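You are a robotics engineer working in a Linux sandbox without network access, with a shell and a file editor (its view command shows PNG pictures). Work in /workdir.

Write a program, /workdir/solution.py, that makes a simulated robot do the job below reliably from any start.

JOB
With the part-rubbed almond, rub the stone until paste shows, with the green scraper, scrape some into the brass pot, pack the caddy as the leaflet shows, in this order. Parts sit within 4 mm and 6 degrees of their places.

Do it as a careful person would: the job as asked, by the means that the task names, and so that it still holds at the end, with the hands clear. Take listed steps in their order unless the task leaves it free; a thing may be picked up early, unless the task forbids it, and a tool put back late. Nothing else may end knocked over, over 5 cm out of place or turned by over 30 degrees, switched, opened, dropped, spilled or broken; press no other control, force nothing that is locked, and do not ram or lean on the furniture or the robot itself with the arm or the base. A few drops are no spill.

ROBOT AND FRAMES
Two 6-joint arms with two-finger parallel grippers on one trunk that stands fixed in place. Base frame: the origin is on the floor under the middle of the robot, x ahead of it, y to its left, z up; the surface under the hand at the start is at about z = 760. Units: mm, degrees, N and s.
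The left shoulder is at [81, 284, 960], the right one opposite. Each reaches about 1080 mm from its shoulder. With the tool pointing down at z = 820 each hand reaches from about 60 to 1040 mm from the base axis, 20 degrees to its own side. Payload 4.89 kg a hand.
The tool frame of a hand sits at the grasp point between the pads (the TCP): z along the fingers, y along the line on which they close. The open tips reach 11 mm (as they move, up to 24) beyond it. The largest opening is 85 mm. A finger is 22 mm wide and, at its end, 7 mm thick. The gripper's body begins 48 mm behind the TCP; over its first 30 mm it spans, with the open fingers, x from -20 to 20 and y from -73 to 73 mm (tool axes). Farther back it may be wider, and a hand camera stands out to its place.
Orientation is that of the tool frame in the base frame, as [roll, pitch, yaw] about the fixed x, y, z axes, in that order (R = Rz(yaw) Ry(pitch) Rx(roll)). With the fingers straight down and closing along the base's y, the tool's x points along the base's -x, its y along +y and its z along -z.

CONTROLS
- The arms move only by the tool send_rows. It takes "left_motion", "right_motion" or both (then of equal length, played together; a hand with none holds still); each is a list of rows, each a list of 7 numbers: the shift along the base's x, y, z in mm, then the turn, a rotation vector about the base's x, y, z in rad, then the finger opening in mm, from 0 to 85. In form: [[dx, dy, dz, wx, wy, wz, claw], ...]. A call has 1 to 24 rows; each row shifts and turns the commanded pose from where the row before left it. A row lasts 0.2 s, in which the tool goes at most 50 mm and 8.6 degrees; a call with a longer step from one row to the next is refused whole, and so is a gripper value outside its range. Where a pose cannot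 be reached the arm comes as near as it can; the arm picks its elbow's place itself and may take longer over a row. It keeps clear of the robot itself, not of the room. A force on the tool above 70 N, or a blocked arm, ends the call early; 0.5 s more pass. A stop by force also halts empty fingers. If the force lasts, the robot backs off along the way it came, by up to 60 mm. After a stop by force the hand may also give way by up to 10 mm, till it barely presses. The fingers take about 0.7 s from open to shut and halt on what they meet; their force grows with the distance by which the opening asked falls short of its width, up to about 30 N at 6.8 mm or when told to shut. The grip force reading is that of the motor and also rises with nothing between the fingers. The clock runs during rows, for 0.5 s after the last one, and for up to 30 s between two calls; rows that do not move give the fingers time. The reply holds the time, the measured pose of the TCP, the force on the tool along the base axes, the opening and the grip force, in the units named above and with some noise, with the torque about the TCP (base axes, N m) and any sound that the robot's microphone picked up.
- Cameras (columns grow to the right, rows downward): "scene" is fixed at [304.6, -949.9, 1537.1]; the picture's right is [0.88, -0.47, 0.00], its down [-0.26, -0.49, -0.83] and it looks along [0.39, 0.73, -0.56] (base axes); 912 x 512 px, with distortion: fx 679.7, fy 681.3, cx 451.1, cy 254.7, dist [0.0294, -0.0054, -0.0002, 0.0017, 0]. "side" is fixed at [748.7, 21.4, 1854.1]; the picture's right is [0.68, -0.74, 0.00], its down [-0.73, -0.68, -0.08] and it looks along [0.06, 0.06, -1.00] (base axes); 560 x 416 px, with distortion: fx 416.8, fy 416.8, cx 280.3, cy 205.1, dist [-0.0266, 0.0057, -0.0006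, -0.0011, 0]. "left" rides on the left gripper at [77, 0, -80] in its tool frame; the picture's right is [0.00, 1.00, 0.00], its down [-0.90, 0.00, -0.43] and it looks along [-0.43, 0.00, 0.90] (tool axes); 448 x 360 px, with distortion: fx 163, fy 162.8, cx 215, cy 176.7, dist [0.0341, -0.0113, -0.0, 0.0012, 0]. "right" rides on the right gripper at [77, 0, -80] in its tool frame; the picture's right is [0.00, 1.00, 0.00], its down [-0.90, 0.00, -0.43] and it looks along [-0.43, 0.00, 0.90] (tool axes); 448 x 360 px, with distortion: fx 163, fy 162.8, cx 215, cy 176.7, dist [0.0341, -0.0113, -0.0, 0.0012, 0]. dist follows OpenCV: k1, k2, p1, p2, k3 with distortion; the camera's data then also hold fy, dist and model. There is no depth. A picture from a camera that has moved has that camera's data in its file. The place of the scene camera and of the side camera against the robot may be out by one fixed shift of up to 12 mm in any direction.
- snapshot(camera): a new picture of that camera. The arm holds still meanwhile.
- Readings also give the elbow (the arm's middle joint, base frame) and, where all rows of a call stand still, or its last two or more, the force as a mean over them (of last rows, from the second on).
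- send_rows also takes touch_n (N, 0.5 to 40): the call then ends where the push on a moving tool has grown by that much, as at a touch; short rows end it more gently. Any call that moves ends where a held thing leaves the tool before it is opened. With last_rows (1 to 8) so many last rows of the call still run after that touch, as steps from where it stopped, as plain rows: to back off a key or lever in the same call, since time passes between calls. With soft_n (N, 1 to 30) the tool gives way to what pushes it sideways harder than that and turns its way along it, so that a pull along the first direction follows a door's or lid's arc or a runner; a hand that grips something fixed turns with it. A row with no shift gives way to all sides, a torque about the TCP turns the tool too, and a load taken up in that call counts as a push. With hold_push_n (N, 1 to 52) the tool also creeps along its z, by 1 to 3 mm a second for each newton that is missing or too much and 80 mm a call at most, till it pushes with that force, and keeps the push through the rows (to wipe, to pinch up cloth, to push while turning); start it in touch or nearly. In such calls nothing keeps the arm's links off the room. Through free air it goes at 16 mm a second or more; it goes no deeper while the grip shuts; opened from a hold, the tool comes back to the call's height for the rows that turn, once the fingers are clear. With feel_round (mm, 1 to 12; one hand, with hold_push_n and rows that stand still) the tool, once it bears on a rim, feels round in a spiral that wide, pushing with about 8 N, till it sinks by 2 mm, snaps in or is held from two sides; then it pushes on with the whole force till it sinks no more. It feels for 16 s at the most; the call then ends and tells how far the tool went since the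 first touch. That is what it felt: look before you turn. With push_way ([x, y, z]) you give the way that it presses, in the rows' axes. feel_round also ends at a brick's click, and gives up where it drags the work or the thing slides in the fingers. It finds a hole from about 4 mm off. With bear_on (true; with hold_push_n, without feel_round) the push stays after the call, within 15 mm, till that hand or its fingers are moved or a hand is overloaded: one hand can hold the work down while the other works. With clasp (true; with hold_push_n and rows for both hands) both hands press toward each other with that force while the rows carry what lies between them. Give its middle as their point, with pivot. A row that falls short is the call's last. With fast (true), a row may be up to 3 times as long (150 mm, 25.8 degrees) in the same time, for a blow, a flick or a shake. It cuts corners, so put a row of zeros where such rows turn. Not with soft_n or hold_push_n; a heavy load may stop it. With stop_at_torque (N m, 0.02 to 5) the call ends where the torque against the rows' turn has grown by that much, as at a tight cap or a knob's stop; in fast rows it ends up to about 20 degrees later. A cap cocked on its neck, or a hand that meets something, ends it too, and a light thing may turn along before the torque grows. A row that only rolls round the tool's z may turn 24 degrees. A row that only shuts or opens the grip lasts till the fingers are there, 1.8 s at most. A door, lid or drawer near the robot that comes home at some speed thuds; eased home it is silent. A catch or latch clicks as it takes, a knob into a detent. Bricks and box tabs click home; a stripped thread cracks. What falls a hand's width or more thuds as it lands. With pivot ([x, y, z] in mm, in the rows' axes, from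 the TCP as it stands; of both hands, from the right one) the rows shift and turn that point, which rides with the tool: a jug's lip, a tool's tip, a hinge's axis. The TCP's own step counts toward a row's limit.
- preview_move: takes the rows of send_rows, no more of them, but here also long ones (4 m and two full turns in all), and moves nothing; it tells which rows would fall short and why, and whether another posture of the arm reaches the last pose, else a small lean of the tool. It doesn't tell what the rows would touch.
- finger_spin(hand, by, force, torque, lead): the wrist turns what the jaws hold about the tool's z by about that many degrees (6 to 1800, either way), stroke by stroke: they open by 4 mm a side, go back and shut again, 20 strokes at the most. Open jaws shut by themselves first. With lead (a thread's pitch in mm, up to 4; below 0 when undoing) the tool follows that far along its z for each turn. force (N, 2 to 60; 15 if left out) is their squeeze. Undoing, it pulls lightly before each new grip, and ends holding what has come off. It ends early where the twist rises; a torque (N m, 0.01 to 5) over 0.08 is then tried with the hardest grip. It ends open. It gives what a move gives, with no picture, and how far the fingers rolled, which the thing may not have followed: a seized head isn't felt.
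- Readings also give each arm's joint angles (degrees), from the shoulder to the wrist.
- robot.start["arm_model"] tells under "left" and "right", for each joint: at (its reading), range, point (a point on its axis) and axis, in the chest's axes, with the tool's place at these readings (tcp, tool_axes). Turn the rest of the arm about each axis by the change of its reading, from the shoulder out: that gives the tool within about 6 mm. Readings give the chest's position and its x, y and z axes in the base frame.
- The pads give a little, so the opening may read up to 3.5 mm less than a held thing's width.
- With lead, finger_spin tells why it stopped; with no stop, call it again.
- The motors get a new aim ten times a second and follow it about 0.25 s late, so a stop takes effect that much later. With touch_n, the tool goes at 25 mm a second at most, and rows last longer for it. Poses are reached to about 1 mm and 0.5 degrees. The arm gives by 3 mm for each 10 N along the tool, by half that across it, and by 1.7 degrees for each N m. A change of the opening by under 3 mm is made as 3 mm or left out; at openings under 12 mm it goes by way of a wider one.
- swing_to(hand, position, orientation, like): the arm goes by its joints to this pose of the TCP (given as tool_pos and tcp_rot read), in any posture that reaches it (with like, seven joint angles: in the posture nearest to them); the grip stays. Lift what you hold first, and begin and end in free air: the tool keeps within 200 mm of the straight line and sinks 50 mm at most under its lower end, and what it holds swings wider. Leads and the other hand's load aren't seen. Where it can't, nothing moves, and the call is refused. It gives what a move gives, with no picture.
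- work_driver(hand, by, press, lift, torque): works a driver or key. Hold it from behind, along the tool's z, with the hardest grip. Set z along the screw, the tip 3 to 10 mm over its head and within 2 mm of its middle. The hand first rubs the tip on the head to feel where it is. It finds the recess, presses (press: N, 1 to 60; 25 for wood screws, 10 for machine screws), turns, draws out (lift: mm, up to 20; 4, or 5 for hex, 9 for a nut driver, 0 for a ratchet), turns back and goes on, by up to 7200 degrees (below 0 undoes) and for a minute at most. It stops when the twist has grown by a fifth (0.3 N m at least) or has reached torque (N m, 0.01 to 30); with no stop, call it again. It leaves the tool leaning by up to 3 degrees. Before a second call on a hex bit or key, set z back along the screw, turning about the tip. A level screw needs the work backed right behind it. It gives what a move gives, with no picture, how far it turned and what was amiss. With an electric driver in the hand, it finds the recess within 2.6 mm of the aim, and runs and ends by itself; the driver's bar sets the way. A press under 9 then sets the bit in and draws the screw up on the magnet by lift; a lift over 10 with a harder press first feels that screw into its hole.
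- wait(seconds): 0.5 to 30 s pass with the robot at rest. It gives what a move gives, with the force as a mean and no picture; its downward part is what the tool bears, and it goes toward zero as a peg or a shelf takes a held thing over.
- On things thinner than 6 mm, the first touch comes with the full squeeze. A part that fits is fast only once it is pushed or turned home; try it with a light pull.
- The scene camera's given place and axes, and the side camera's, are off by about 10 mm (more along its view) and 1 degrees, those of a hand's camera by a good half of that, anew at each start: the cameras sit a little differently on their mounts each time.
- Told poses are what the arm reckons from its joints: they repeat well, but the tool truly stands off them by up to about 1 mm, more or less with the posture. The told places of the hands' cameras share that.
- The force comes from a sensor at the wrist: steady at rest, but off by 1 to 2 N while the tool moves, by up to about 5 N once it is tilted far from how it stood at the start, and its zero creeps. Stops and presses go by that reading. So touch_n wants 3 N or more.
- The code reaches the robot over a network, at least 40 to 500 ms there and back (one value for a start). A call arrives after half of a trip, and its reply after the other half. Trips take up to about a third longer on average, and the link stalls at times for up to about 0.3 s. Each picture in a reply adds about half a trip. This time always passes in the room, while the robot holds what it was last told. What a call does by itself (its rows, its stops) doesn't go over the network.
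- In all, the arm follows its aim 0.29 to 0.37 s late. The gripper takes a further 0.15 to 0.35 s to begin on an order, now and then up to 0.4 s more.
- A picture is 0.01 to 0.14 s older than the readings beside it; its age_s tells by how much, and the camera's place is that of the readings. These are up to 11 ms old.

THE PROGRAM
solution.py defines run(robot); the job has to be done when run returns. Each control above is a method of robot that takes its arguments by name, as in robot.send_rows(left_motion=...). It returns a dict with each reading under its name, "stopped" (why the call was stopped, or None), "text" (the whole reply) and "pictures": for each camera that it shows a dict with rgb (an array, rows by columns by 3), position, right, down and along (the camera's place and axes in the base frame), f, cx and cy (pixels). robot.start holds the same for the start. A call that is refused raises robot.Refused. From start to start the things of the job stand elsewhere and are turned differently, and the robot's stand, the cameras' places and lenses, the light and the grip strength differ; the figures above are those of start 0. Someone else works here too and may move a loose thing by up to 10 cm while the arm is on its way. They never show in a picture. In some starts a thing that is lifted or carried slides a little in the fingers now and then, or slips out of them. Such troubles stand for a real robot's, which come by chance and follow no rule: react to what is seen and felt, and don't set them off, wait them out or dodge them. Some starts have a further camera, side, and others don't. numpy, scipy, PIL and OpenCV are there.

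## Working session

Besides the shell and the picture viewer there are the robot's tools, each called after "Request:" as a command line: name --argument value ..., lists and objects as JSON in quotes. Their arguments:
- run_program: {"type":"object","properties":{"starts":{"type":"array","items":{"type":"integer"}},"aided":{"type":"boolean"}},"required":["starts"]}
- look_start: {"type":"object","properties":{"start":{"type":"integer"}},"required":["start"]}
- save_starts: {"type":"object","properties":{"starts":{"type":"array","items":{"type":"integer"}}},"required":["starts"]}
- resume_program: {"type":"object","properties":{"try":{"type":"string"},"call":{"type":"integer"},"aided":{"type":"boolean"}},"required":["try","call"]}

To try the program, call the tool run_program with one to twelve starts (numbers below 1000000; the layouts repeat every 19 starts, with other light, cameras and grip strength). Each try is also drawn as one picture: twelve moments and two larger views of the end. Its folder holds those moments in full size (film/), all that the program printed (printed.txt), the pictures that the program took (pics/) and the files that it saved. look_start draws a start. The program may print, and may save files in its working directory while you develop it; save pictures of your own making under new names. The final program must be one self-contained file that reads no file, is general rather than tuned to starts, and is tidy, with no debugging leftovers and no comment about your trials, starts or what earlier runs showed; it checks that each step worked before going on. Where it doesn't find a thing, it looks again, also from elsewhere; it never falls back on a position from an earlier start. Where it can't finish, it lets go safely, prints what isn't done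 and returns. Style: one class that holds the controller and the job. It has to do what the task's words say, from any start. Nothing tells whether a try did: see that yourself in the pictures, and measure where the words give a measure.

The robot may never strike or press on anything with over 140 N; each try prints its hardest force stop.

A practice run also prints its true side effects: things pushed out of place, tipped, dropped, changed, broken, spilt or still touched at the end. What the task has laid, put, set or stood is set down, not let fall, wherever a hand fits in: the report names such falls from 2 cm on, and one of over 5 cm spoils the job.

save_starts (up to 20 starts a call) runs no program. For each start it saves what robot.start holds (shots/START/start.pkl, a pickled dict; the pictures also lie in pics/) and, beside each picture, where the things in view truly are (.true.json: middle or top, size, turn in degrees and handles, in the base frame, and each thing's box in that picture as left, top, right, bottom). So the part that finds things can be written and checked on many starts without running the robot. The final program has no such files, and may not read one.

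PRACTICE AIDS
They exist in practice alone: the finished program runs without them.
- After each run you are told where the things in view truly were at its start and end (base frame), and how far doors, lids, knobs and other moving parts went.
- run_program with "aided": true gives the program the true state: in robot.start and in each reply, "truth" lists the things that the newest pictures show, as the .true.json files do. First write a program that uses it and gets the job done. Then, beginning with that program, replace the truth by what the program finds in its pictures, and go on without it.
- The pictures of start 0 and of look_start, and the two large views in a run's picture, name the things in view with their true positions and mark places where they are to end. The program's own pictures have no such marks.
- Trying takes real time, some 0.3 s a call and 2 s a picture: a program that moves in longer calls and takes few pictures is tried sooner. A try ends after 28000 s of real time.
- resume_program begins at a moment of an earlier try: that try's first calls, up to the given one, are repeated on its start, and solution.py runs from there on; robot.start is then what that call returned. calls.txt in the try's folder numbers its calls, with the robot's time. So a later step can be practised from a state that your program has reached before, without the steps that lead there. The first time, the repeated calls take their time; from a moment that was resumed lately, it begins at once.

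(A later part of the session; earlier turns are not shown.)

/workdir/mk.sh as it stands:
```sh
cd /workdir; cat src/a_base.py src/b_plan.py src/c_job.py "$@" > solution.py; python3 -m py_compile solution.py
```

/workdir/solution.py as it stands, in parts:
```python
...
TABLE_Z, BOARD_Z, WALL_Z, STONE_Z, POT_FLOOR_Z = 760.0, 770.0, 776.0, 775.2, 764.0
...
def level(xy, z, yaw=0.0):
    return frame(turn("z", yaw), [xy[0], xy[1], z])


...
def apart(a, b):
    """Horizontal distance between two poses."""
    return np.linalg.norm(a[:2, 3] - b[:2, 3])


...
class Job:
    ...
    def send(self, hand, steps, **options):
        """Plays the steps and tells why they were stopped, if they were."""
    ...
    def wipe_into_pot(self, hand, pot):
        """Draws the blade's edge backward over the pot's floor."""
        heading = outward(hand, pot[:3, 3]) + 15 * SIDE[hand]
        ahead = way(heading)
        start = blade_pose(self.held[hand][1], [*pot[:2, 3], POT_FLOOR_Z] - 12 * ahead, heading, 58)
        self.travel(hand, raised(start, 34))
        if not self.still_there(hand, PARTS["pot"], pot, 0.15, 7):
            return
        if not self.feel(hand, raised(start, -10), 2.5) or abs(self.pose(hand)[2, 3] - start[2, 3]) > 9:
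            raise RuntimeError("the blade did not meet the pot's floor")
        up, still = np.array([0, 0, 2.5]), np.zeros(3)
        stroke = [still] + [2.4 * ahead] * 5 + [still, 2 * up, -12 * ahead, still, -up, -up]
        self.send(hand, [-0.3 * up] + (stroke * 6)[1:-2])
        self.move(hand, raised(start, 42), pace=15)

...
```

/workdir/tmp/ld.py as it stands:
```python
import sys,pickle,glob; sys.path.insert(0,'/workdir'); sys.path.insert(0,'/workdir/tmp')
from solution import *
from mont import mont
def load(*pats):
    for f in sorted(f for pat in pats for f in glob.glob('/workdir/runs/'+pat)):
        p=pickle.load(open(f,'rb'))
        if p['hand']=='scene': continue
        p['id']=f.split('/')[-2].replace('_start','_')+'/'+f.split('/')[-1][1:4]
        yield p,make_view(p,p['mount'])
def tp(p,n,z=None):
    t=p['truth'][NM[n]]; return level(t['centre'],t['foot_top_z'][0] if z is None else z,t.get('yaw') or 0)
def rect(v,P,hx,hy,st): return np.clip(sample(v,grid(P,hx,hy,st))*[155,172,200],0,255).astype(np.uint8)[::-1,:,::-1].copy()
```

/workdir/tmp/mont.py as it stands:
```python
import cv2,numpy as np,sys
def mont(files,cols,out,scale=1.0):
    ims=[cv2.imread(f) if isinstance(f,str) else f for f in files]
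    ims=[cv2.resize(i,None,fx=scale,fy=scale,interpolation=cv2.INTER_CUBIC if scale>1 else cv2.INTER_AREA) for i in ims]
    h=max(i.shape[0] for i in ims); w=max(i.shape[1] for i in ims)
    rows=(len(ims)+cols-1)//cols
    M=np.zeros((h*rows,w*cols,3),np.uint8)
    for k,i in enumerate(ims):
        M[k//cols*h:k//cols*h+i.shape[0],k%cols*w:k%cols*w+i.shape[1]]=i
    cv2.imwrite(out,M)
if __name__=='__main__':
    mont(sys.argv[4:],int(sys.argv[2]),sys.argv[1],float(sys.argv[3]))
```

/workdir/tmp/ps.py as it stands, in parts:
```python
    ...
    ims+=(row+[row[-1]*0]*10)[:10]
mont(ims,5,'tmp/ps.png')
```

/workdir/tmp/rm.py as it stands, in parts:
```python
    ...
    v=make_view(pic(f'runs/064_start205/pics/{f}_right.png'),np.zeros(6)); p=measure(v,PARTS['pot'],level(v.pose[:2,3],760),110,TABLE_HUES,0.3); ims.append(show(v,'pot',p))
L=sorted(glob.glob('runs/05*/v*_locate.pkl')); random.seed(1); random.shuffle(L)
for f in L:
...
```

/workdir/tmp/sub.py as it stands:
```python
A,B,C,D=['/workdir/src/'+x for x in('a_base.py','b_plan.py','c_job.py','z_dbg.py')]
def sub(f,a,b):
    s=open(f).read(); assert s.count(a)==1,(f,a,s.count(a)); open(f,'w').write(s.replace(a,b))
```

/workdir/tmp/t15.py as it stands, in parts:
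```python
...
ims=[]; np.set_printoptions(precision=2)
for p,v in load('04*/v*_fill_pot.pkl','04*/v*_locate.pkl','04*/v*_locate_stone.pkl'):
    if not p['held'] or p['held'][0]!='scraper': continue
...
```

Request:
run_program --starts '[1001]' --aided true

```text
start 1001: the program ran to its end; ended at 1548 s after 459 calls; force stops 0; side effects: none; picture: runs/073_start1001/film.png
truly, at the start (base frame, mm): part-rubbed almond middle [886.0, -120.0, 779.0], turned 136.0 degrees; rubbing stone middle [892.0, -106.0, 769.0], turned -102.0 degrees; green scraper middle [664.0, 46.0, 767.0], turned 155.0 degrees; brass pot middle [835.0, -297.0, 773.0], turned -98.0 degrees; teak caddy middle [643.0, -166.0, 769.0], turned -113.0 degrees; face-pack spatula middle [704.0, -491.0, 764.0], turned 0.0 degrees; sandalwood stick middle [676.0, 114.0, 768.0], turned 177.0 degrees; turmeric root middle [706.0, 183.0, 767.0], turned 5.0 degrees; nutmeg middle [699.0, 224.0, 769.0], turned -16.0 degrees; pot lid middle [699.0, -404.0, 773.0], turned -99.0 degrees; almond middle [790.0, 202.0, 764.0], turned 30.0 degrees; almond middle [820.0, 120.0, 768.0], turned 105.0 degrees; almond middle [838.0, 132.0, 768.0], turned 80.0 degrees; wide steel bowl middle [835.0, 116.0, 776.0], turned -90.0 degrees; small steel bowl middle [837.0, -414.0, 775.0], turned -90.0 degrees; almond middle [835.0, 102.0, 768.0], turned -70.0 degrees
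truly, at the end (base frame, mm): part-rubbed almond middle [876.0, -139.0, 779.0], turned 139.0 degrees; rubbing stone middle [896.0, -106.0, 769.0], turned -99.0 degrees; green scraper middle [665.0, 46.0, 767.0], turned 155.0 degrees; brass pot middle [840.0, -297.0, 773.0], turned -97.0 degrees; teak caddy middle [643.0, -166.0, 769.0], turned -113.0 degrees; face-pack spatula middle [704.0, -491.0, 764.0], turned 0.0 degrees; sandalwood stick middle [676.0, 114.0, 768.0], turned 177.0 degrees; turmeric root middle [706.0, 183.0, 767.0], turned 5.0 degrees; nutmeg middle [699.0, 224.0, 769.0], turned -16.0 degrees; pot lid middle [699.0, -404.0, 773.0], turned -99.0 degrees; right table drawer middle [669.0, -474.0, 645.0], slid to 0.0 (shut 0.0, open 300.0)
truly, parts that move: right table drawer slides from 0 (shut) to 300 (open) mm: 0 at the start, 0 to 0 on the way, 0 at the end
```

```bash
cd /workdir && cat > tmp/ps2.py <<'E'
from ld import *
ims=[]
d=sorted(glob.glob('runs/07*_start1001'))[-1][5:]
for p,v in load(d+'/v*_see_almond.pkl',d+'/v*_locate_stone.pkl'):
    im=rect(v,level((892,-106),775),50,0.45); cv2.putText(im,p['id'][-3:],(2,14),0,0.5,(0,255,255),1); ims.append(im)
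for p,v in load(d+'/v*_locate.pkl'):
    if apart(tp(p,'pot'),v.pose)<100: ims.append(rect(v,tp(p,'pot'),75,0.675))
mont(ims,7,'tmp/ps.png')
E
python3 tmp/ps2.py; grep paste_ $(ls -d runs/07*_start1001 | tail -1)/log.txt; sh mk.sh; cmp solution.py tmp/build_072.py
```

```text
   paste_on_blade True
   paste_on_blade True
   paste_on_blade True
   paste_in_pot 26.744014550081626Traceback (most recent call last):
  File "/workdir/tmp/ps2.py", line 5, in <module>
    im=rect(v,level((892,-106),775),50,0.45); cv2.putText(im,p['id'][-3:],(2,14),0,0.5,(0,255,255),1); ims.append(im)
TypeError: rect() missing 1 required positional argument: 'st'
```

View /workdir/tmp/ps.png

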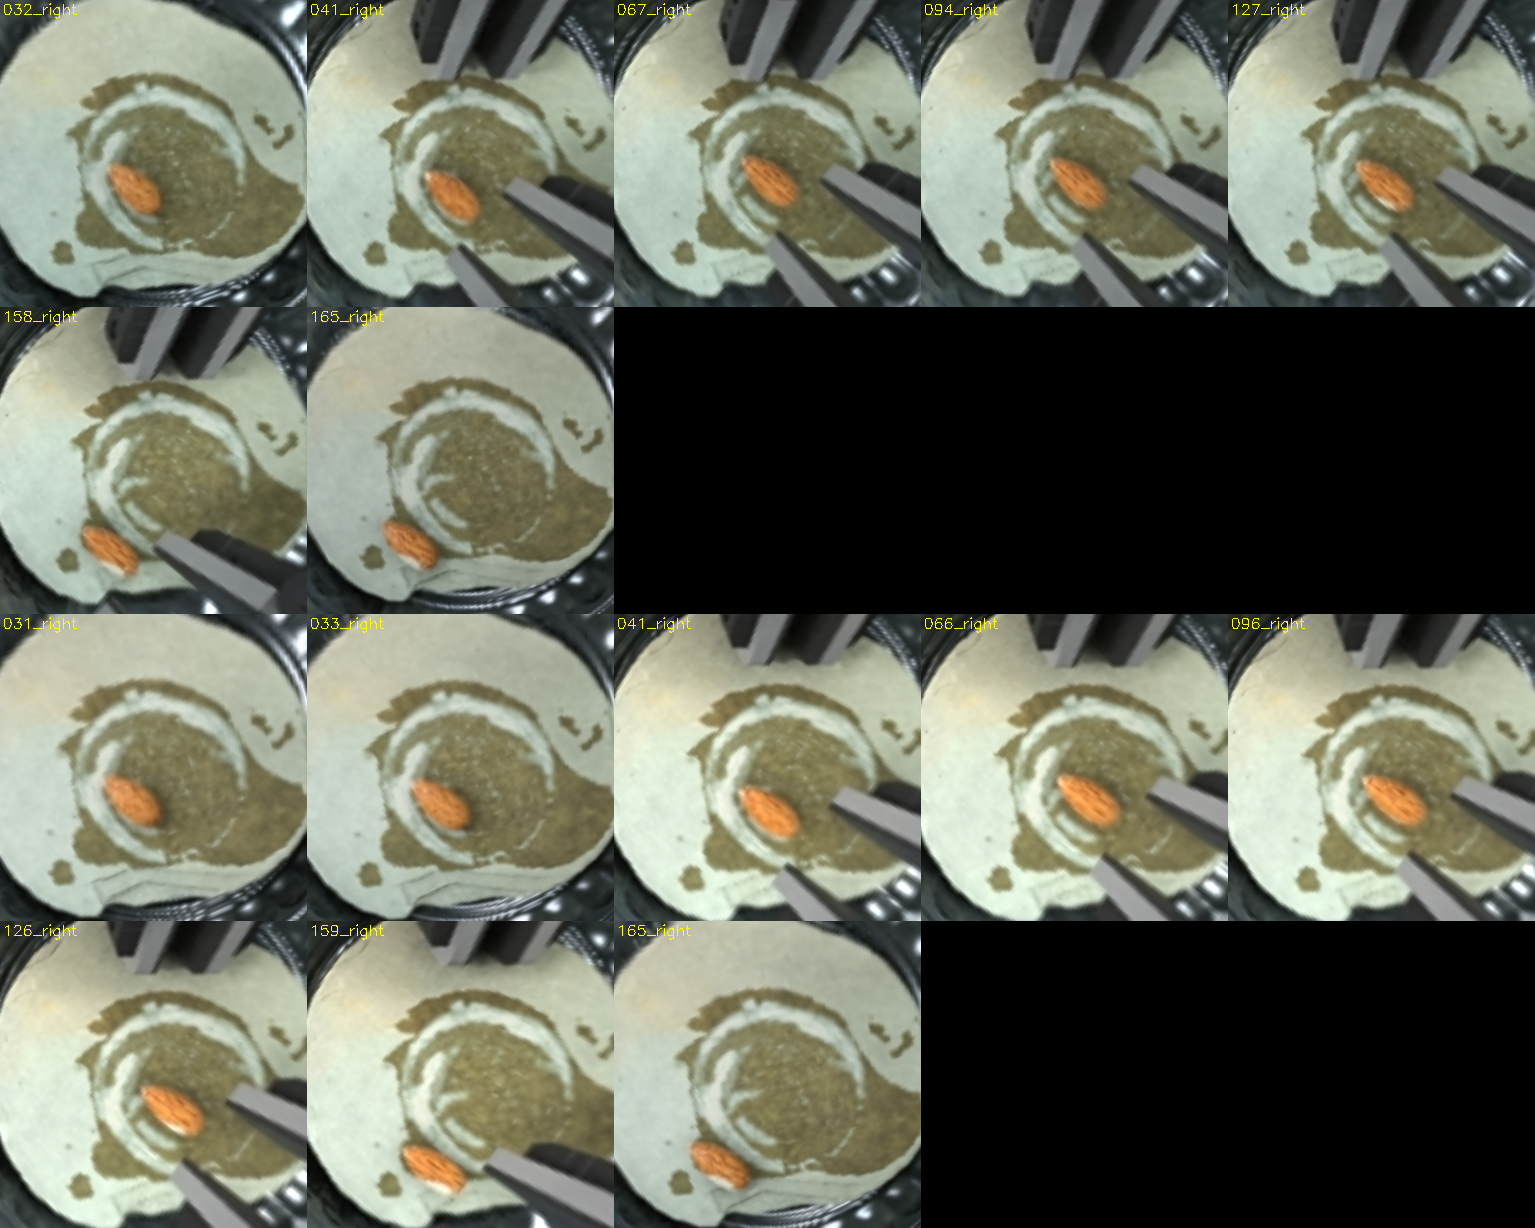

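```bash
cd /workdir && cat > tmp/ps2.py <<'E'
from ld import *
ims=[]
d='073_start1001'
for p,v in load(d+'/v*_see_almond.pkl',d+'/v*_locate_stone.pkl'):
    im=rect(v,level((892,-110),775),45,45,0.5); cv2.putText(im,p['id'][-3:],(2,14),0,0.5,(0,255,255),1); ims.append(im)
for p,v in load(d+'/v*_locate.pkl'):
    P=level((837,-297),765)
    if apart(P,v.pose)<100: ims.append(rect(v,P,90,90,1))
mont(ims,7,'tmp/ps3.png')
E
python3 tmp/ps2.py
```

```text
(no output)
```

View /workdir/tmp/ps3.png

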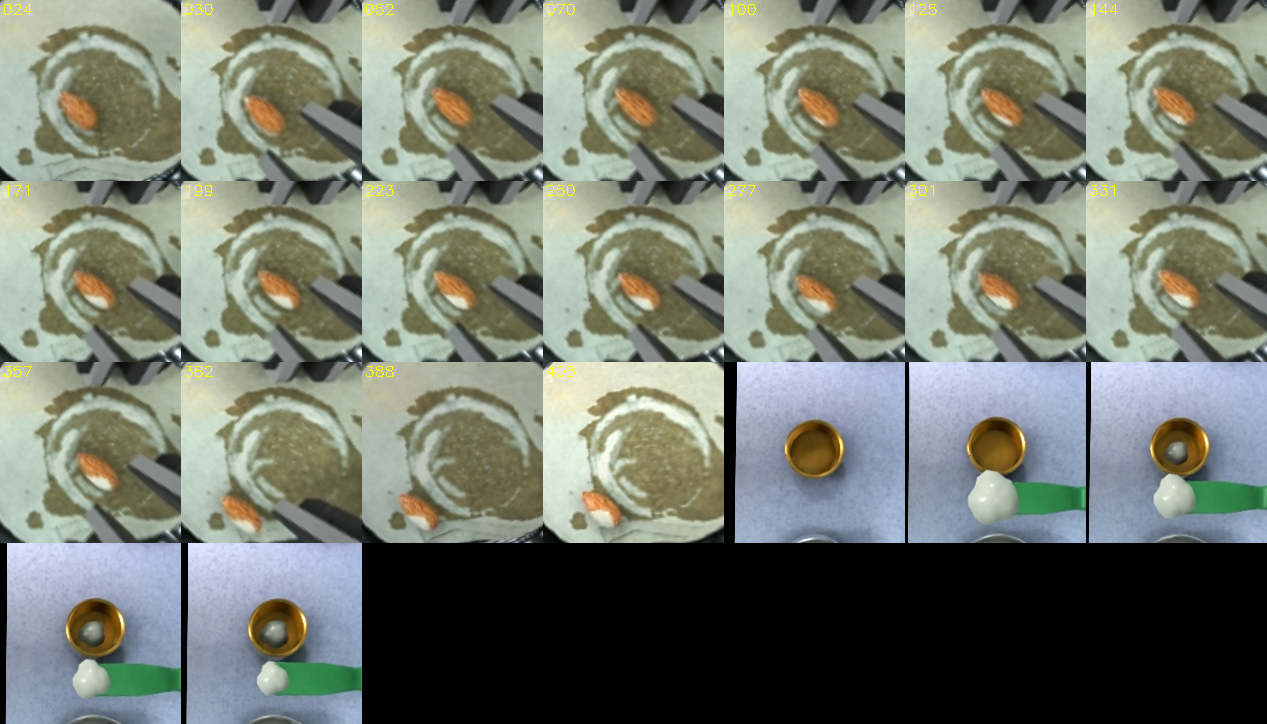

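```bash
cd /workdir && cat > tmp/e.py <<'E'
from sub import *
sub(C,"[*pot[:2, 3], POT_FLOOR_Z] - 12 * ahead, heading, 58)","[*pot[:2, 3], POT_FLOOR_Z] - 5 * ahead, heading, 58)")
sub(C,'''        stroke = [still] + [2.4 * ahead] * 5 + [still, 2 * up, -12 * ahead, still, -up, -up]
        self.send(hand, [-0.3 * up] + (stroke * 6)[1:-2])
''','''        stroke = [2 * up, -12 * ahead, still, -up, -up, still] + [2.4 * ahead] * 5 + [still]
        self.send(hand, [-0.3 * up, 2.5 * ahead, 2.5 * ahead, still] + stroke * 5 + [2 * up])
''')
E
(cd tmp && python3 e.py) && sh mk.sh && cp solution.py tmp/build_074.py
```

```text
(no output)
```

Request:
run_program --starts '[1012,1013,1014,1015,1016,1017,1018,1019,1020,1021,1026,1027]'

```text
start 1012: the program ran to its end; ended at 942 s after 403 calls; force stops 0; side effects: none; picture: runs/074_start1012/film.png
truly, at the start (base frame, mm): part-rubbed almond middle [900.0, -175.0, 779.0], turned 122.0 degrees; rubbing stone middle [908.0, -164.0, 769.0], turned -116.0 degrees; green scraper middle [720.0, 11.0, 767.0], turned 1.0 degrees; brass pot middle [804.0, -362.0, 773.0], turned -68.0 degrees; teak caddy middle [628.0, -182.0, 769.0], turned 105.0 degrees; face-pack spatula middle [598.0, -519.0, 764.0], turned 154.0 degrees; sandalwood stick middle [699.0, 73.0, 768.0], turned -21.0 degrees; turmeric root middle [741.0, 134.0, 767.0], turned 7.0 degrees; nutmeg middle [696.0, 188.0, 769.0], turned -30.0 degrees; pot lid middle [688.0, -416.0, 773.0], turned -111.0 degrees; almond middle [833.0, 160.0, 764.0], turned 24.0 degrees; almond middle [813.0, 14.0, 764.0], turned -56.0 degrees; almond middle [855.0, 75.0, 768.0], turned 99.0 degrees; wide steel bowl middle [870.0, 70.0, 776.0], turned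 -96.0 degrees; almond middle [874.0, 86.0, 768.0], turned 74.0 degrees; small steel bowl middle [817.0, -457.0, 775.0], turned -96.0 degrees
truly, at the end (base frame, mm): part-rubbed almond middle [889.0, -198.0, 779.0], turned 136.0 degrees; rubbing stone middle [910.0, -167.0, 769.0], turned -117.0 degrees; green scraper middle [647.0, -256.0, 777.0], turned 105.0 degrees; brass pot middle [588.0, -80.0, 783.0], turned -69.0 degrees; teak caddy middle [628.0, -181.0, 769.0], turned 105.0 degrees; face-pack spatula middle [608.0, -263.0, 774.0], turned 105.0 degrees; sandalwood stick middle [689.0, -262.0, 778.0], turned 105.0 degrees; turmeric root middle [662.0, -167.0, 777.0], turned 105.0 degrees; nutmeg middle [590.0, -150.0, 779.0], turned 104.0 degrees; pot lid middle [588.0, -81.0, 803.0], turned -110.0 degrees; right table drawer middle [644.0, -500.0, 645.0], slid to 0.0 (shut 0.0, open 300.0); teaspoon middle [814.0, -588.0, 767.0], turned -10.0 degrees; small steel bowl middle [817.0, -457.0, 775.0], turned -96.0 degrees; lid middle [851.0, -677.0, 800.0], turned -96.0 degrees
truly, parts that move: right table drawer slides from 0 (shut) to 300 (open) mm: 0 at the start, 0 to 0 on the way, 0 at the end
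Trying to rub the stone: the almond does not lie as it was left
Done.

start 1013: the program ran to its end; ended at 793 s after 349 calls; force stops 0; side effects: none; picture: runs/074_start1013/film.png
truly, at the start (base frame, mm): part-rubbed almond middle [886.0, -241.0, 779.0], turned 152.0 degrees; rubbing stone middle [887.0, -227.0, 769.0], turned -86.0 degrees; green scraper middle [631.0, -20.0, 767.0], turned -6.0 degrees; brass pot middle [791.0, -370.0, 773.0], turned -94.0 degrees; teak caddy middle [604.0, -221.0, 769.0], turned -60.0 degrees; face-pack spatula middle [614.0, -547.0, 764.0], turned 13.0 degrees; sandalwood stick middle [644.0, 42.0, 768.0], turned -158.0 degrees; turmeric root middle [692.0, 118.0, 767.0], turned -23.0 degrees; nutmeg middle [660.0, 177.0, 769.0], turned -11.0 degrees; pot lid middle [628.0, -462.0, 773.0], turned -88.0 degrees; small steel bowl middle [795.0, -486.0, 775.0], turned -94.0 degrees; almond middle [790.0, 132.0, 764.0], turned 26.0 degrees; almond middle [775.0, -14.0, 764.0], turned -54.0 degrees; almond middle [814.0, 48.0, 768.0], turned 101.0 degrees; teaspoon middle [796.0, -616.0, 767.0], turned -8.0 degrees; wide steel bowl middle [829.0, 43.0, 776.0], turned -94.0 degrees
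truly, at the end (base frame, mm): part-rubbed almond middle [877.0, -261.0, 779.0], turned 155.0 degrees; rubbing stone middle [888.0, -227.0, 769.0], turned -85.0 degrees; green scraper middle [566.0, -151.0, 777.0], turned -60.0 degrees; brass pot middle [669.0, -308.0, 783.0], turned -95.0 degrees; teak caddy middle [604.0, -221.0, 769.0], turned -60.0 degrees; face-pack spatula middle [601.0, -135.0, 774.0], turned -60.0 degrees; sandalwood stick middle [523.0, -156.0, 778.0], turned 121.0 degrees; turmeric root middle [574.0, -244.0, 777.0], turned -60.0 degrees; nutmeg middle [648.0, -241.0, 779.0], turned -61.0 degrees; pot lid middle [669.0, -308.0, 803.0], turned -94.0 degrees; right table drawer middle [623.0, -534.0, 645.0], slid to 0.0 (shut 0.0, open 300.0); small steel bowl middle [795.0, -486.0, 775.0], turned -94.0 degrees; teaspoon middle [796.0, -616.0, 767.0], turned -8.0 degrees; lid middle [836.0, -704.0, 800.0], turned -94.0 degrees; little glass jar middle [836.0, -704.0, 781.0], turned -94.0 degrees
truly, parts that move: right table drawer slides from 0 (shut) to 300 (open) mm: 0 at the start, 0 to 0 on the way, 0 at the end
Trying to pack the lid: the lid slipped out of the fingers
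Done.

start 1014: the program ran to its end; ended at 834 s after 391 calls; force stops 0; side effects: none; picture: runs/074_start1014/film.png
truly, at the start (base frame, mm): part-rubbed almond middle [909.0, -246.0, 779.0], turned 129.0 degrees; rubbing stone middle [916.0, -234.0, 769.0], turned -109.0 degrees; green scraper middle [667.0, 4.0, 767.0], turned -3.0 degrees; brass pot middle [844.0, -373.0, 773.0], turned -104.0 degrees; teak caddy middle [655.0, -200.0, 769.0], turned -127.0 degrees; face-pack spatula middle [645.0, -519.0, 764.0], turned -169.0 degrees; sandalwood stick middle [694.0, 57.0, 768.0], turned 150.0 degrees; turmeric root middle [708.0, 131.0, 767.0], turned 19.0 degrees; nutmeg middle [736.0, 189.0, 769.0], turned -18.0 degrees; pot lid middle [703.0, -422.0, 773.0], turned -95.0 degrees; small steel bowl middle [831.0, -475.0, 775.0], turned -96.0 degrees; almond middle [854.0, 142.0, 764.0], turned 24.0 degrees; almond middle [833.0, -4.0, 764.0], turned -56.0 degrees
truly, at the end (base frame, mm): part-rubbed almond middle [883.0, -259.0, 779.0], turned 99.0 degrees; rubbing stone middle [919.0, -235.0, 769.0], turned -110.0 degrees; green scraper middle [703.0, -139.0, 777.0], turned -126.0 degrees; brass pot middle [600.0, -294.0, 783.0], turned -103.0 degrees; teak caddy middle [655.0, -200.0, 769.0], turned -127.0 degrees; face-pack spatula middle [732.0, -166.0, 774.0], turned -127.0 degrees; sandalwood stick middle [683.0, -102.0, 778.0], turned 53.0 degrees; turmeric root middle [623.0, -182.0, 777.0], turned -127.0 degrees; nutmeg middle [653.0, -251.0, 779.0], turned -128.0 degrees; pot lid middle [601.0, -295.0, 803.0], turned -97.0 degrees; right table drawer middle [658.0, -516.0, 645.0], slid to 0.0 (shut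 0.0, open 300.0); small steel bowl middle [831.0, -475.0, 775.0], turned -96.0 degrees; teaspoon middle [827.0, -606.0, 767.0], turned -10.0 degrees
truly, parts that move: right table drawer slides from 0 (shut) to 300 (open) mm: 0 at the start, 0 to 0 on the way, 0 at the end
Trying to rub the stone: the almond does not lie as it was left
Done.

start 1015: the program ran to its end; ended at 828 s after 363 calls; force stops 0; side effects: none; picture: runs/074_start1015/film.png
truly, at the start (base frame, mm): part-rubbed almond middle [933.0, -2.0, 779.0], turned 143.0 degrees; rubbing stone middle [937.0, 12.0, 769.0], turned -95.0 degrees; green scraper middle [657.0, 200.0, 767.0], turned 0.0 degrees; brass pot middle [809.0, -135.0, 773.0], turned -100.0 degrees; teak caddy middle [676.0, -18.0, 769.0], turned -84.0 degrees; face-pack spatula middle [683.0, -356.0, 764.0], turned -155.0 degrees; sandalwood stick middle [701.0, 253.0, 768.0], turned 10.0 degrees; turmeric root middle [731.0, 310.0, 767.0], turned -33.0 degrees; nutmeg middle [716.0, 366.0, 769.0], turned 0.0 degrees; pot lid middle [685.0, -228.0, 773.0], turned -97.0 degrees; small steel bowl middle [859.0, -280.0, 775.0], turned -91.0 degrees; teaspoon middle [866.0, -410.0, 767.0], turned -5.0 degrees; right table drawer middle [690.0, -336.0, 645.0], slid to 0.0 (shut 0.0, open 300.0); glass bowl middle [1009.0, -275.0, 788.0], turned -64.0 degrees; lid middle [909.0, -496.0, 800.0], turned -91.0 degrees; almond middle [829.0, 337.0, 764.0], turned 29.0 degrees
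truly, at the end (base frame, mm): part-rubbed almond middle [922.0, -21.0, 779.0], turned 146.0 degrees; rubbing stone middle [937.0, 11.0, 769.0], turned -95.0 degrees; green scraper middle [670.0, 61.0, 777.0], turned -84.0 degrees; brass pot middle [699.0, -124.0, 783.0], turned -104.0 degrees; teak caddy middle [676.0, -18.0, 769.0], turned -84.0 degrees; face-pack spatula middle [709.0, 61.0, 774.0], turned -84.0 degrees; sandalwood stick middle [629.0, 73.0, 778.0], turned -84.0 degrees; turmeric root middle [639.0, -27.0, 777.0], turned -83.0 degrees; nutmeg middle [708.0, -54.0, 779.0], turned -85.0 degrees; pot lid middle [700.0, -123.0, 803.0], turned -94.0 degrees
truly, parts that move: right table drawer slides from 0 (shut) to 300 (open) mm: 0 at the start, 0 to 0 on the way, 0 at the end
Done.

start 1016: the program ran to its end; ended at 968 s after 402 calls; force stops 0; side effects: none; picture: runs/074_start1016/film.png
truly, at the start (base frame, mm): part-rubbed almond middle [919.0, -46.0, 779.0], turned 133.0 degrees; rubbing stone middle [925.0, -33.0, 769.0], turned -105.0 degrees; green scraper middle [709.0, 105.0, 767.0], turned 167.0 degrees; brass pot middle [870.0, -246.0, 773.0], turned -111.0 degrees; teak caddy middle [686.0, -113.0, 769.0], turned -89.0 degrees; face-pack spatula middle [744.0, -419.0, 764.0], turned -29.0 degrees; sandalwood stick middle [700.0, 181.0, 768.0], turned 14.0 degrees; turmeric root middle [737.0, 250.0, 767.0], turned -12.0 degrees; nutmeg middle [734.0, 316.0, 769.0], turned -8.0 degrees; pot lid middle [731.0, -322.0, 773.0], turned -83.0 degrees; almond middle [830.0, 132.0, 764.0], turned -49.0 degrees; almond middle [833.0, 280.0, 764.0], turned 31.0 degrees; almond middle [864.0, 198.0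, 768.0], turned 106.0 degrees; small steel bowl middle [890.0, -335.0, 775.0], turned -89.0 degrees; wide steel bowl middle [879.0, 194.0, 776.0], turned -89.0 degrees; almond middle [880.0, 180.0, 768.0], turned -69.0 degrees
truly, at the end (base frame, mm): part-rubbed almond middle [900.0, -64.0, 779.0], turned 137.0 degrees; rubbing stone middle [923.0, -35.0, 769.0], turned -105.0 degrees; green scraper middle [687.0, -34.0, 777.0], turned -89.0 degrees; brass pot middle [700.0, -221.0, 783.0], turned -111.0 degrees; teak caddy middle [686.0, -113.0, 769.0], turned -89.0 degrees; face-pack spatula middle [726.0, -38.0, 774.0], turned -89.0 degrees; sandalwood stick middle [647.0, -19.0, 778.0], turned -89.0 degrees; turmeric root middle [649.0, -118.0, 777.0], turned -89.0 degrees; nutmeg middle [715.0, -153.0, 779.0], turned -90.0 degrees; pot lid middle [701.0, -221.0, 803.0], turned -106.0 degrees
Trying to pack the lid: the lid slipped out of the fingers
Done.

start 1017: the program ran to its end; ended at 768 s after 376 calls; force stops 0; side effects: none; picture: runs/074_start1017/film.png
truly, at the start (base frame, mm): part-rubbed almond middle [846.0, -130.0, 779.0], turned 137.0 degrees; rubbing stone middle [851.0, -116.0, 769.0], turned -101.0 degrees; green scraper middle [667.0, 83.0, 767.0], turned -9.0 degrees; brass pot middle [816.0, -266.0, 773.0], turned -95.0 degrees; teak caddy middle [616.0, -126.0, 769.0], turned -111.0 degrees; face-pack spatula middle [676.0, -447.0, 764.0], turned 173.0 degrees; sandalwood stick middle [605.0, 152.0, 768.0], turned 31.0 degrees; turmeric root middle [657.0, 216.0, 767.0], turned -3.0 degrees; nutmeg middle [669.0, 285.0, 769.0], turned 5.0 degrees; pot lid middle [664.0, -343.0, 773.0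], turned -95.0 degrees; small steel bowl middle [816.0, -368.0, 775.0], turned -90.0 degrees; teaspoon middle [826.0, -498.0, 767.0], turned -4.0 degrees; almond middle [763.0, 100.0, 764.0], turned -50.0 degrees; almond middle [768.0, 248.0, 764.0], turned 30.0 degrees; almond middle [798.0, 165.0, 768.0], turned 105.0 degrees; lid middle [871.0, -583.0, 800.0], turned -90.0 degrees
truly, at the end (base frame, mm): part-rubbed almond middle [834.0, -147.0, 779.0], turned 140.0 degrees; rubbing stone middle [854.0, -116.0, 769.0], turned -101.0 degrees; green scraper middle [645.0, -54.0, 777.0], turned -111.0 degrees; brass pot middle [589.0, -230.0, 783.0], turned -100.0 degrees; teak caddy middle [616.0, -126.0, 769.0], turned -111.0 degrees; face-pack spatula middle [681.0, -70.0, 774.0], turned -111.0 degrees; sandalwood stick middle [615.0, -23.0, 778.0], turned -111.0 degrees; turmeric root middle [580.0, -115.0, 777.0], turned -111.0 degrees; nutmeg middle [627.0, -174.0, 779.0], turned -112.0 degrees; pot lid middle [589.0, -229.0, 803.0], turned -105.0 degrees; right table drawer middle [648.0, -429.0, 645.0], slid to 0.0 (shut 0.0, open 300.0); hand mirror middle [807.0, 486.0, 766.0], turned -82.0 degrees; lid middle [871.0, -583.0, 800.0], turned -90.0 degrees
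truly, parts that move: right table drawer slides from 0 (shut) to 300 (open) mm: 0 at the start, 0 to 0 on the way, 0 at the end
Trying to pack the lid: the lid slipped out of the fingers
Done.

start 1018: the program ran to its end; ended at 778 s after 352 calls; force stops 0; side effects: none; picture: runs/074_start1018/film.png
truly, at the start (base frame, mm): part-rubbed almond middle [850.0, 43.0, 779.0], turned -173.0 degrees; rubbing stone middle [843.0, 56.0, 769.0], turned -51.0 degrees; green scraper middle [520.0, 149.0, 767.0], turned -153.0 degrees; brass pot middle [737.0, -158.0, 773.0], turned -104.0 degrees; teak caddy middle [603.0, -62.0, 769.0], turned -88.0 degrees; face-pack spatula middle [651.0, -345.0, 764.0], turned 8.0 degrees; sandalwood stick middle [560.0, 254.0, 768.0], turned -163.0 degrees; turmeric root middle [599.0, 316.0, 767.0], turned -17.0 degrees; nutmeg middle [592.0, 366.0, 769.0], turned -10.0 degrees; pot lid middle [688.0, -268.0, 773.0], turned -71.0 degrees; almond middle [689.0, 350.0, 764.0], turned 37.0 degrees; hand mirror middle [701.0, 592.0, 766.0], turned -75.0 degrees; almond middle [745.0, 286.0, 768.0], turned 87.0 degrees; almond middle [728.0, 271.0, 768.0], turned 112.0 degrees; wide steel bowl middle [744.0, 270.0, 776.0], turned -83.0 degrees; almond middle [764.0, 271.0, 768.0], turned -78.0 degrees
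truly, at the end (base frame, mm): part-rubbed almond middle [856.0, 21.0, 779.0], turned -171.0 degrees; rubbing stone middle [845.0, 56.0, 769.0], turned -51.0 degrees; green scraper middle [604.0, 17.0, 777.0], turned -88.0 degrees; brass pot middle [620.0, -168.0, 783.0], turned -105.0 degrees; teak caddy middle [604.0, -62.0, 769.0], turned -88.0 degrees; face-pack spatula middle [643.0, 14.0, 774.0], turned -88.0 degrees; sandalwood stick middle [563.0, 34.0, 778.0], turned 92.0 degrees; turmeric root middle [567.0, -67.0, 777.0], turned -88.0 degrees; nutmeg middle [633.0, -100.0, 779.0], turned -89.0 degrees; pot lid middle [620.0, -167.0, 803.0], turned -71.0 degrees; hand mirror middle [701.0, 592.0, 766.0], turned -75.0 degrees; almond middle [689.0, 350.0, 764.0], turned 37.0 degrees
Done.

start 1019: the program ran to its end; ended at 889 s after 370 calls; force stops 0; side effects: none; picture: runs/074_start1019/film.png
truly, at the start (base frame, mm): part-rubbed almond middle [806.0, -218.0, 779.0], turned 145.0 degrees; rubbing stone middle [809.0, -204.0, 769.0], turned -93.0 degrees; green scraper middle [518.0, 16.0, 767.0], turned 95.0 degrees; brass pot middle [716.0, -367.0, 773.0], turned -85.0 degrees; teak caddy middle [561.0, -224.0, 769.0], turned -99.0 degrees; face-pack spatula middle [527.0, -519.0, 764.0], turned 95.0 degrees; sandalwood stick middle [608.0, 44.0, 768.0], turned 6.0 degrees; turmeric root middle [605.0, 128.0, 767.0], turned -15.0 degrees; nutmeg middle [582.0, 177.0, 769.0], turned 13.0 degrees; pot lid middle [620.0, -447.0, 773.0], turned -91.0 degrees; small steel bowl middle [735.0, -466.0, 775.0], turned -92.0 degrees; almond middle [700.0, 4.0, 764.0], turned -52.0 degrees; almond middle [737.0, 67.0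, 768.0], turned 103.0 degrees; wide steel bowl middle [753.0, 63.0, 776.0], turned -92.0 degrees; almond middle [752.0, 49.0, 768.0], turned -72.0 degrees; almond middle [756.0, 79.0, 768.0], turned 78.0 degrees
truly, at the end (base frame, mm): part-rubbed almond middle [797.0, -237.0, 779.0], turned 147.0 degrees; rubbing stone middle [811.0, -204.0, 769.0], turned -93.0 degrees; green scraper middle [576.0, -147.0, 777.0], turned -99.0 degrees; brass pot middle [557.0, -334.0, 783.0], turned -85.0 degrees; teak caddy middle [561.0, -224.0, 769.0], turned -99.0 degrees; face-pack spatula middle [613.0, -156.0, 774.0], turned -99.0 degrees; sandalwood stick middle [539.0, -124.0, 778.0], turned -99.0 degrees; turmeric root middle [524.0, -224.0, 777.0], turned -99.0 degrees; nutmeg middle [582.0, -268.0, 779.0], turned -100.0 degrees; pot lid middle [557.0, -333.0, 803.0], turned -91.0 degrees; small steel bowl middle [735.0, -466.0, 775.0], turned -92.0 degrees; right table drawer middle [566.0, -521.0, 645.0], slid to 0.0 (shut 0.0, open 300.0); teaspoon middle [741.0, -597.0, 767.0], turned -6.0 degrees; lid middle [784.0, -683.0, 800.0], turned -92.0 degrees; little glass jar middle [784.0, -683.0, 781.0], turned -92.0 degrees; sponge middle [738.0, -842.0, 776.0]
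truly, parts that move: right table drawer slides from 0 (shut) to 300 (open) mm: 0 at the start, 0 to 0 on the way, 0 at the end; left table drawer slides from 0 (shut) to 300 (open) mm: 0 at the start, 0 to 0 on the way, 0 at the end
Done.

start 1020: the program ran to its end; ended at 705 s after 350 calls; force stops 0; side effects: none; picture: runs/074_start1020/film.png
truly, at the start (base frame, mm): part-rubbed almond middle [886.0, -120.0, 779.0], turned 136.0 degrees; rubbing stone middle [892.0, -106.0, 769.0], turned -102.0 degrees; green scraper middle [664.0, 46.0, 767.0], turned 155.0 degrees; brass pot middle [835.0, -297.0, 773.0], turned -98.0 degrees; teak caddy middle [643.0, -166.0, 769.0], turned -113.0 degrees; face-pack spatula middle [704.0, -491.0, 764.0], turned 0.0 degrees; sandalwood stick middle [676.0, 114.0, 768.0], turned 177.0 degrees; turmeric root middle [706.0, 183.0, 767.0], turned 5.0 degrees; nutmeg middle [699.0, 224.0, 769.0], turned -16.0 degrees; pot lid middle [699.0, -404.0, 773.0], turned -99.0 degrees; almond middle [790.0, 202.0, 764.0], turned 30.0 degrees; almond middle [820.0, 120.0, 768.0], turned 105.0 degrees; almond middle [785.0, 55.0, 764.0], turned -50.0 degrees; wide steel bowl middle [835.0, 116.0, 776.0], turned -90.0 degrees; almond middle [838.0, 132.0, 768.0], turned 80.0 degrees; almond middle [835.0, 102.0, 768.0], turned -70.0 degrees
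truly, at the end (base frame, mm): part-rubbed almond middle [864.0, -133.0, 779.0], turned 113.0 degrees; rubbing stone middle [893.0, -107.0, 769.0], turned -102.0 degrees; green scraper middle [675.0, -94.0, 777.0], turned -113.0 degrees; brass pot middle [612.0, -271.0, 783.0], turned -98.0 degrees; teak caddy middle [643.0, -166.0, 769.0], turned -113.0 degrees; face-pack spatula middle [711.0, -113.0, 774.0], turned -113.0 degrees; sandalwood stick middle [645.0, -64.0, 778.0], turned 67.0 degrees; turmeric root middle [609.0, -156.0, 777.0], turned -112.0 degrees; nutmeg middle [653.0, -214.0, 779.0], turned -114.0 degrees; pot lid middle [613.0, -271.0, 803.0], turned -99.0 degrees; right table drawer middle [669.0, -474.0, 645.0], slid to 0.0 (shut 0.0, open 300.0)
truly, parts that move: right table drawer slides from 0 (shut) to 300 (open) mm: 0 at the start, 0 to 0 on the way, 0 at the end
Trying to rub the stone: the almond does not lie as it was left
Done.

start 1021: the program ran to its end; ended at 791 s after 375 calls; force stops 0; side effects: none; picture: runs/074_start1021/film.png
truly, at the start (base frame, mm): part-rubbed almond middle [924.0, -33.0, 779.0], turned 116.0 degrees; rubbing stone middle [934.0, -22.0, 769.0], turned -122.0 degrees; green scraper middle [645.0, 119.0, 767.0], turned 168.0 degrees; brass pot middle [808.0, -229.0, 773.0], turned -96.0 degrees; teak caddy middle [675.0, -73.0, 769.0], turned -89.0 degrees; face-pack spatula middle [703.0, -404.0, 764.0], turned 4.0 degrees; sandalwood stick middle [652.0, 184.0, 768.0], turned 178.0 degrees; turmeric root middle [688.0, 270.0, 767.0], turned 11.0 degrees; nutmeg middle [720.0, 310.0, 769.0], turned 12.0 degrees; pot lid middle [703.0, -315.0, 773.0], turned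 -95.0 degrees; almond middle [811.0, 292.0, 764.0], turned 32.0 degrees; almond middle [843.0, 210.0, 768.0], turned 107.0 degrees; almond middle [810.0, 145.0, 764.0], turned -48.0 degrees; wide steel bowl middle [858.0, 207.0, 776.0], turned -88.0 degrees; almond middle [861.0, 223.0, 768.0], turned 82.0 degrees; almond middle [859.0, 193.0, 768.0], turned -68.0 degrees
truly, at the end (base frame, mm): part-rubbed almond middle [904.0, -48.0, 780.0], turned 133.0 degrees; rubbing stone middle [932.0, -20.0, 769.0], turned -123.0 degrees; green scraper middle [676.0, 6.0, 777.0], turned -89.0 degrees; brass pot middle [689.0, -182.0, 783.0], turned -97.0 degrees; teak caddy middle [675.0, -73.0, 769.0], turned -89.0 degrees; face-pack spatula middle [715.0, 2.0, 774.0], turned -89.0 degrees; sandalwood stick middle [637.0, 23.0, 778.0], turned 91.0 degrees; turmeric root middle [638.0, -76.0, 777.0], turned -89.0 degrees; nutmeg middle [704.0, -111.0, 779.0], turned -90.0 degrees; pot lid middle [688.0, -181.0, 803.0], turned -96.0 degrees
truly, parts that move: right table drawer slides from 0 (shut) to 300 (open) mm: 0 at the start, 0 to 0 on the way, 0 at the end; left table drawer slides from 0 (shut) to 300 (open) mm: 0 at the start, 0 to 0 on the way, 0 at the end
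Trying to rub the stone: the almond does not lie as it was left
Done.

start 1026: the program ran to its end; ended at 877 s after 398 calls; force stops 0; side effects: none; picture: runs/074_start1026/film.png
truly, at the start (base frame, mm): part-rubbed almond middle [961.0, 70.0, 779.0], turned 171.0 degrees; rubbing stone middle [958.0, 85.0, 769.0], turned -67.0 degrees; green scraper middle [708.0, 241.0, 767.0], turned 0.0 degrees; brass pot middle [893.0, -111.0, 773.0], turned -72.0 degrees; teak caddy middle [707.0, 11.0, 769.0], turned -106.0 degrees; face-pack spatula middle [695.0, -299.0, 764.0], turned 83.0 degrees; sandalwood stick middle [670.0, 304.0, 768.0], turned 15.0 degrees; turmeric root middle [709.0, 370.0, 767.0], turned 26.0 degrees; nutmeg middle [697.0, 415.0, 769.0], turned -7.0 degrees; pot lid middle [798.0, -243.0, 773.0], turned -61.0 degrees; almond middle [832.0, 394.0, 764.0], turned 33.0 degrees; almond middle [865.0, 313.0, 768.0], turned 108.0 degrees; wide steel bowl middle [881.0, 310.0, 776.0], turned -87.0 degrees; almond middle [833.0, 247.0, 764.0], turned -47.0 degrees; almond middle [883.0, 326.0, 768.0], turned 83.0 degrees; almond middle [881.0, 296.0, 768.0], turned -67.0 degrees
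truly, at the end (base frame, mm): part-rubbed almond middle [965.0, 116.0, 779.0], turned 172.0 degrees; rubbing stone middle [958.0, 83.0, 769.0], turned -75.0 degrees; green scraper middle [730.0, 85.0, 777.0], turned -106.0 degrees; brass pot middle [689.0, -96.0, 783.0], turned -72.0 degrees; teak caddy middle [707.0, 11.0, 769.0], turned -106.0 degrees; face-pack spatula middle [766.0, 71.0, 774.0], turned -105.0 degrees; sandalwood stick middle [697.0, 112.0, 778.0], turned -106.0 degrees; turmeric root middle [670.0, 17.0, 777.0], turned -105.0 degrees; nutmeg middle [723.0, -35.0, 779.0], turned -106.0 degrees; pot lid middle [689.0, -96.0, 803.0], turned -62.0 degrees
truly, parts that move: right table drawer slides from 0 (shut) to 300 (open) mm: 0 at the start, 0 to 0 on the way, 0 at the end
Done.

start 1027: the program ran to its end; ended at 1101 s after 450 calls; force stops 0; side effects: none; picture: runs/074_start1027/film.png
truly, at the start (base frame, mm): part-rubbed almond middle [973.0, 1.0, 779.0], turned 157.0 degrees; rubbing stone middle [974.0, 16.0, 769.0], turned -81.0 degrees; green scraper middle [736.0, 148.0, 767.0], turned -174.0 degrees; brass pot middle [899.0, -197.0, 773.0], turned -91.0 degrees; teak caddy middle [758.0, -52.0, 769.0], turned -90.0 degrees; face-pack spatula middle [769.0, -372.0, 764.0], turned 163.0 degrees; sandalwood stick middle [716.0, 233.0, 768.0], turned -10.0 degrees; turmeric root middle [742.0, 297.0, 767.0], turned 19.0 degrees; nutmeg middle [722.0, 349.0, 769.0], turned 7.0 degrees; pot lid middle [848.0, -283.0, 773.0], turned -81.0 degrees; small steel bowl middle [970.0, -275.0, 775.0], turned -84.0 degrees; almond middle [856.0, 332.0, 764.0], turned 36.0 degrees; right table drawer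 middle [810.0, -354.0, 645.0], slid to 0.0 (shut 0.0, open 300.0); almond middle [867.0, 185.0, 764.0], turned -44.0 degrees; almond middle [895.0, 253.0, 768.0], turned 111.0 degrees
truly, at the end (base frame, mm): part-rubbed almond middle [985.0, 47.0, 779.0], turned 160.0 degrees; rubbing stone middle [972.0, 19.0, 769.0], turned -89.0 degrees; green scraper middle [724.0, 26.0, 777.0], turned -91.0 degrees; brass pot middle [731.0, -161.0, 783.0], turned -91.0 degrees; teak caddy middle [721.0, -52.0, 769.0], turned -91.0 degrees; face-pack spatula middle [763.0, 22.0, 774.0], turned -90.0 degrees; sandalwood stick middle [686.0, 45.0, 778.0], turned -91.0 degrees; turmeric root middle [685.0, -55.0, 777.0], turned -91.0 degrees; nutmeg middle [749.0, -92.0, 779.0], turned -92.0 degrees; pot lid middle [732.0, -160.0, 803.0], turned -81.0 degrees
truly, parts that move: right table drawer slides from 0 (shut) to 300 (open) mm: 0 at the start, 0 to 0 on the way, 0 at the end
Trying to rub the stone: the stone creeps away under the fingertips
Done.
```

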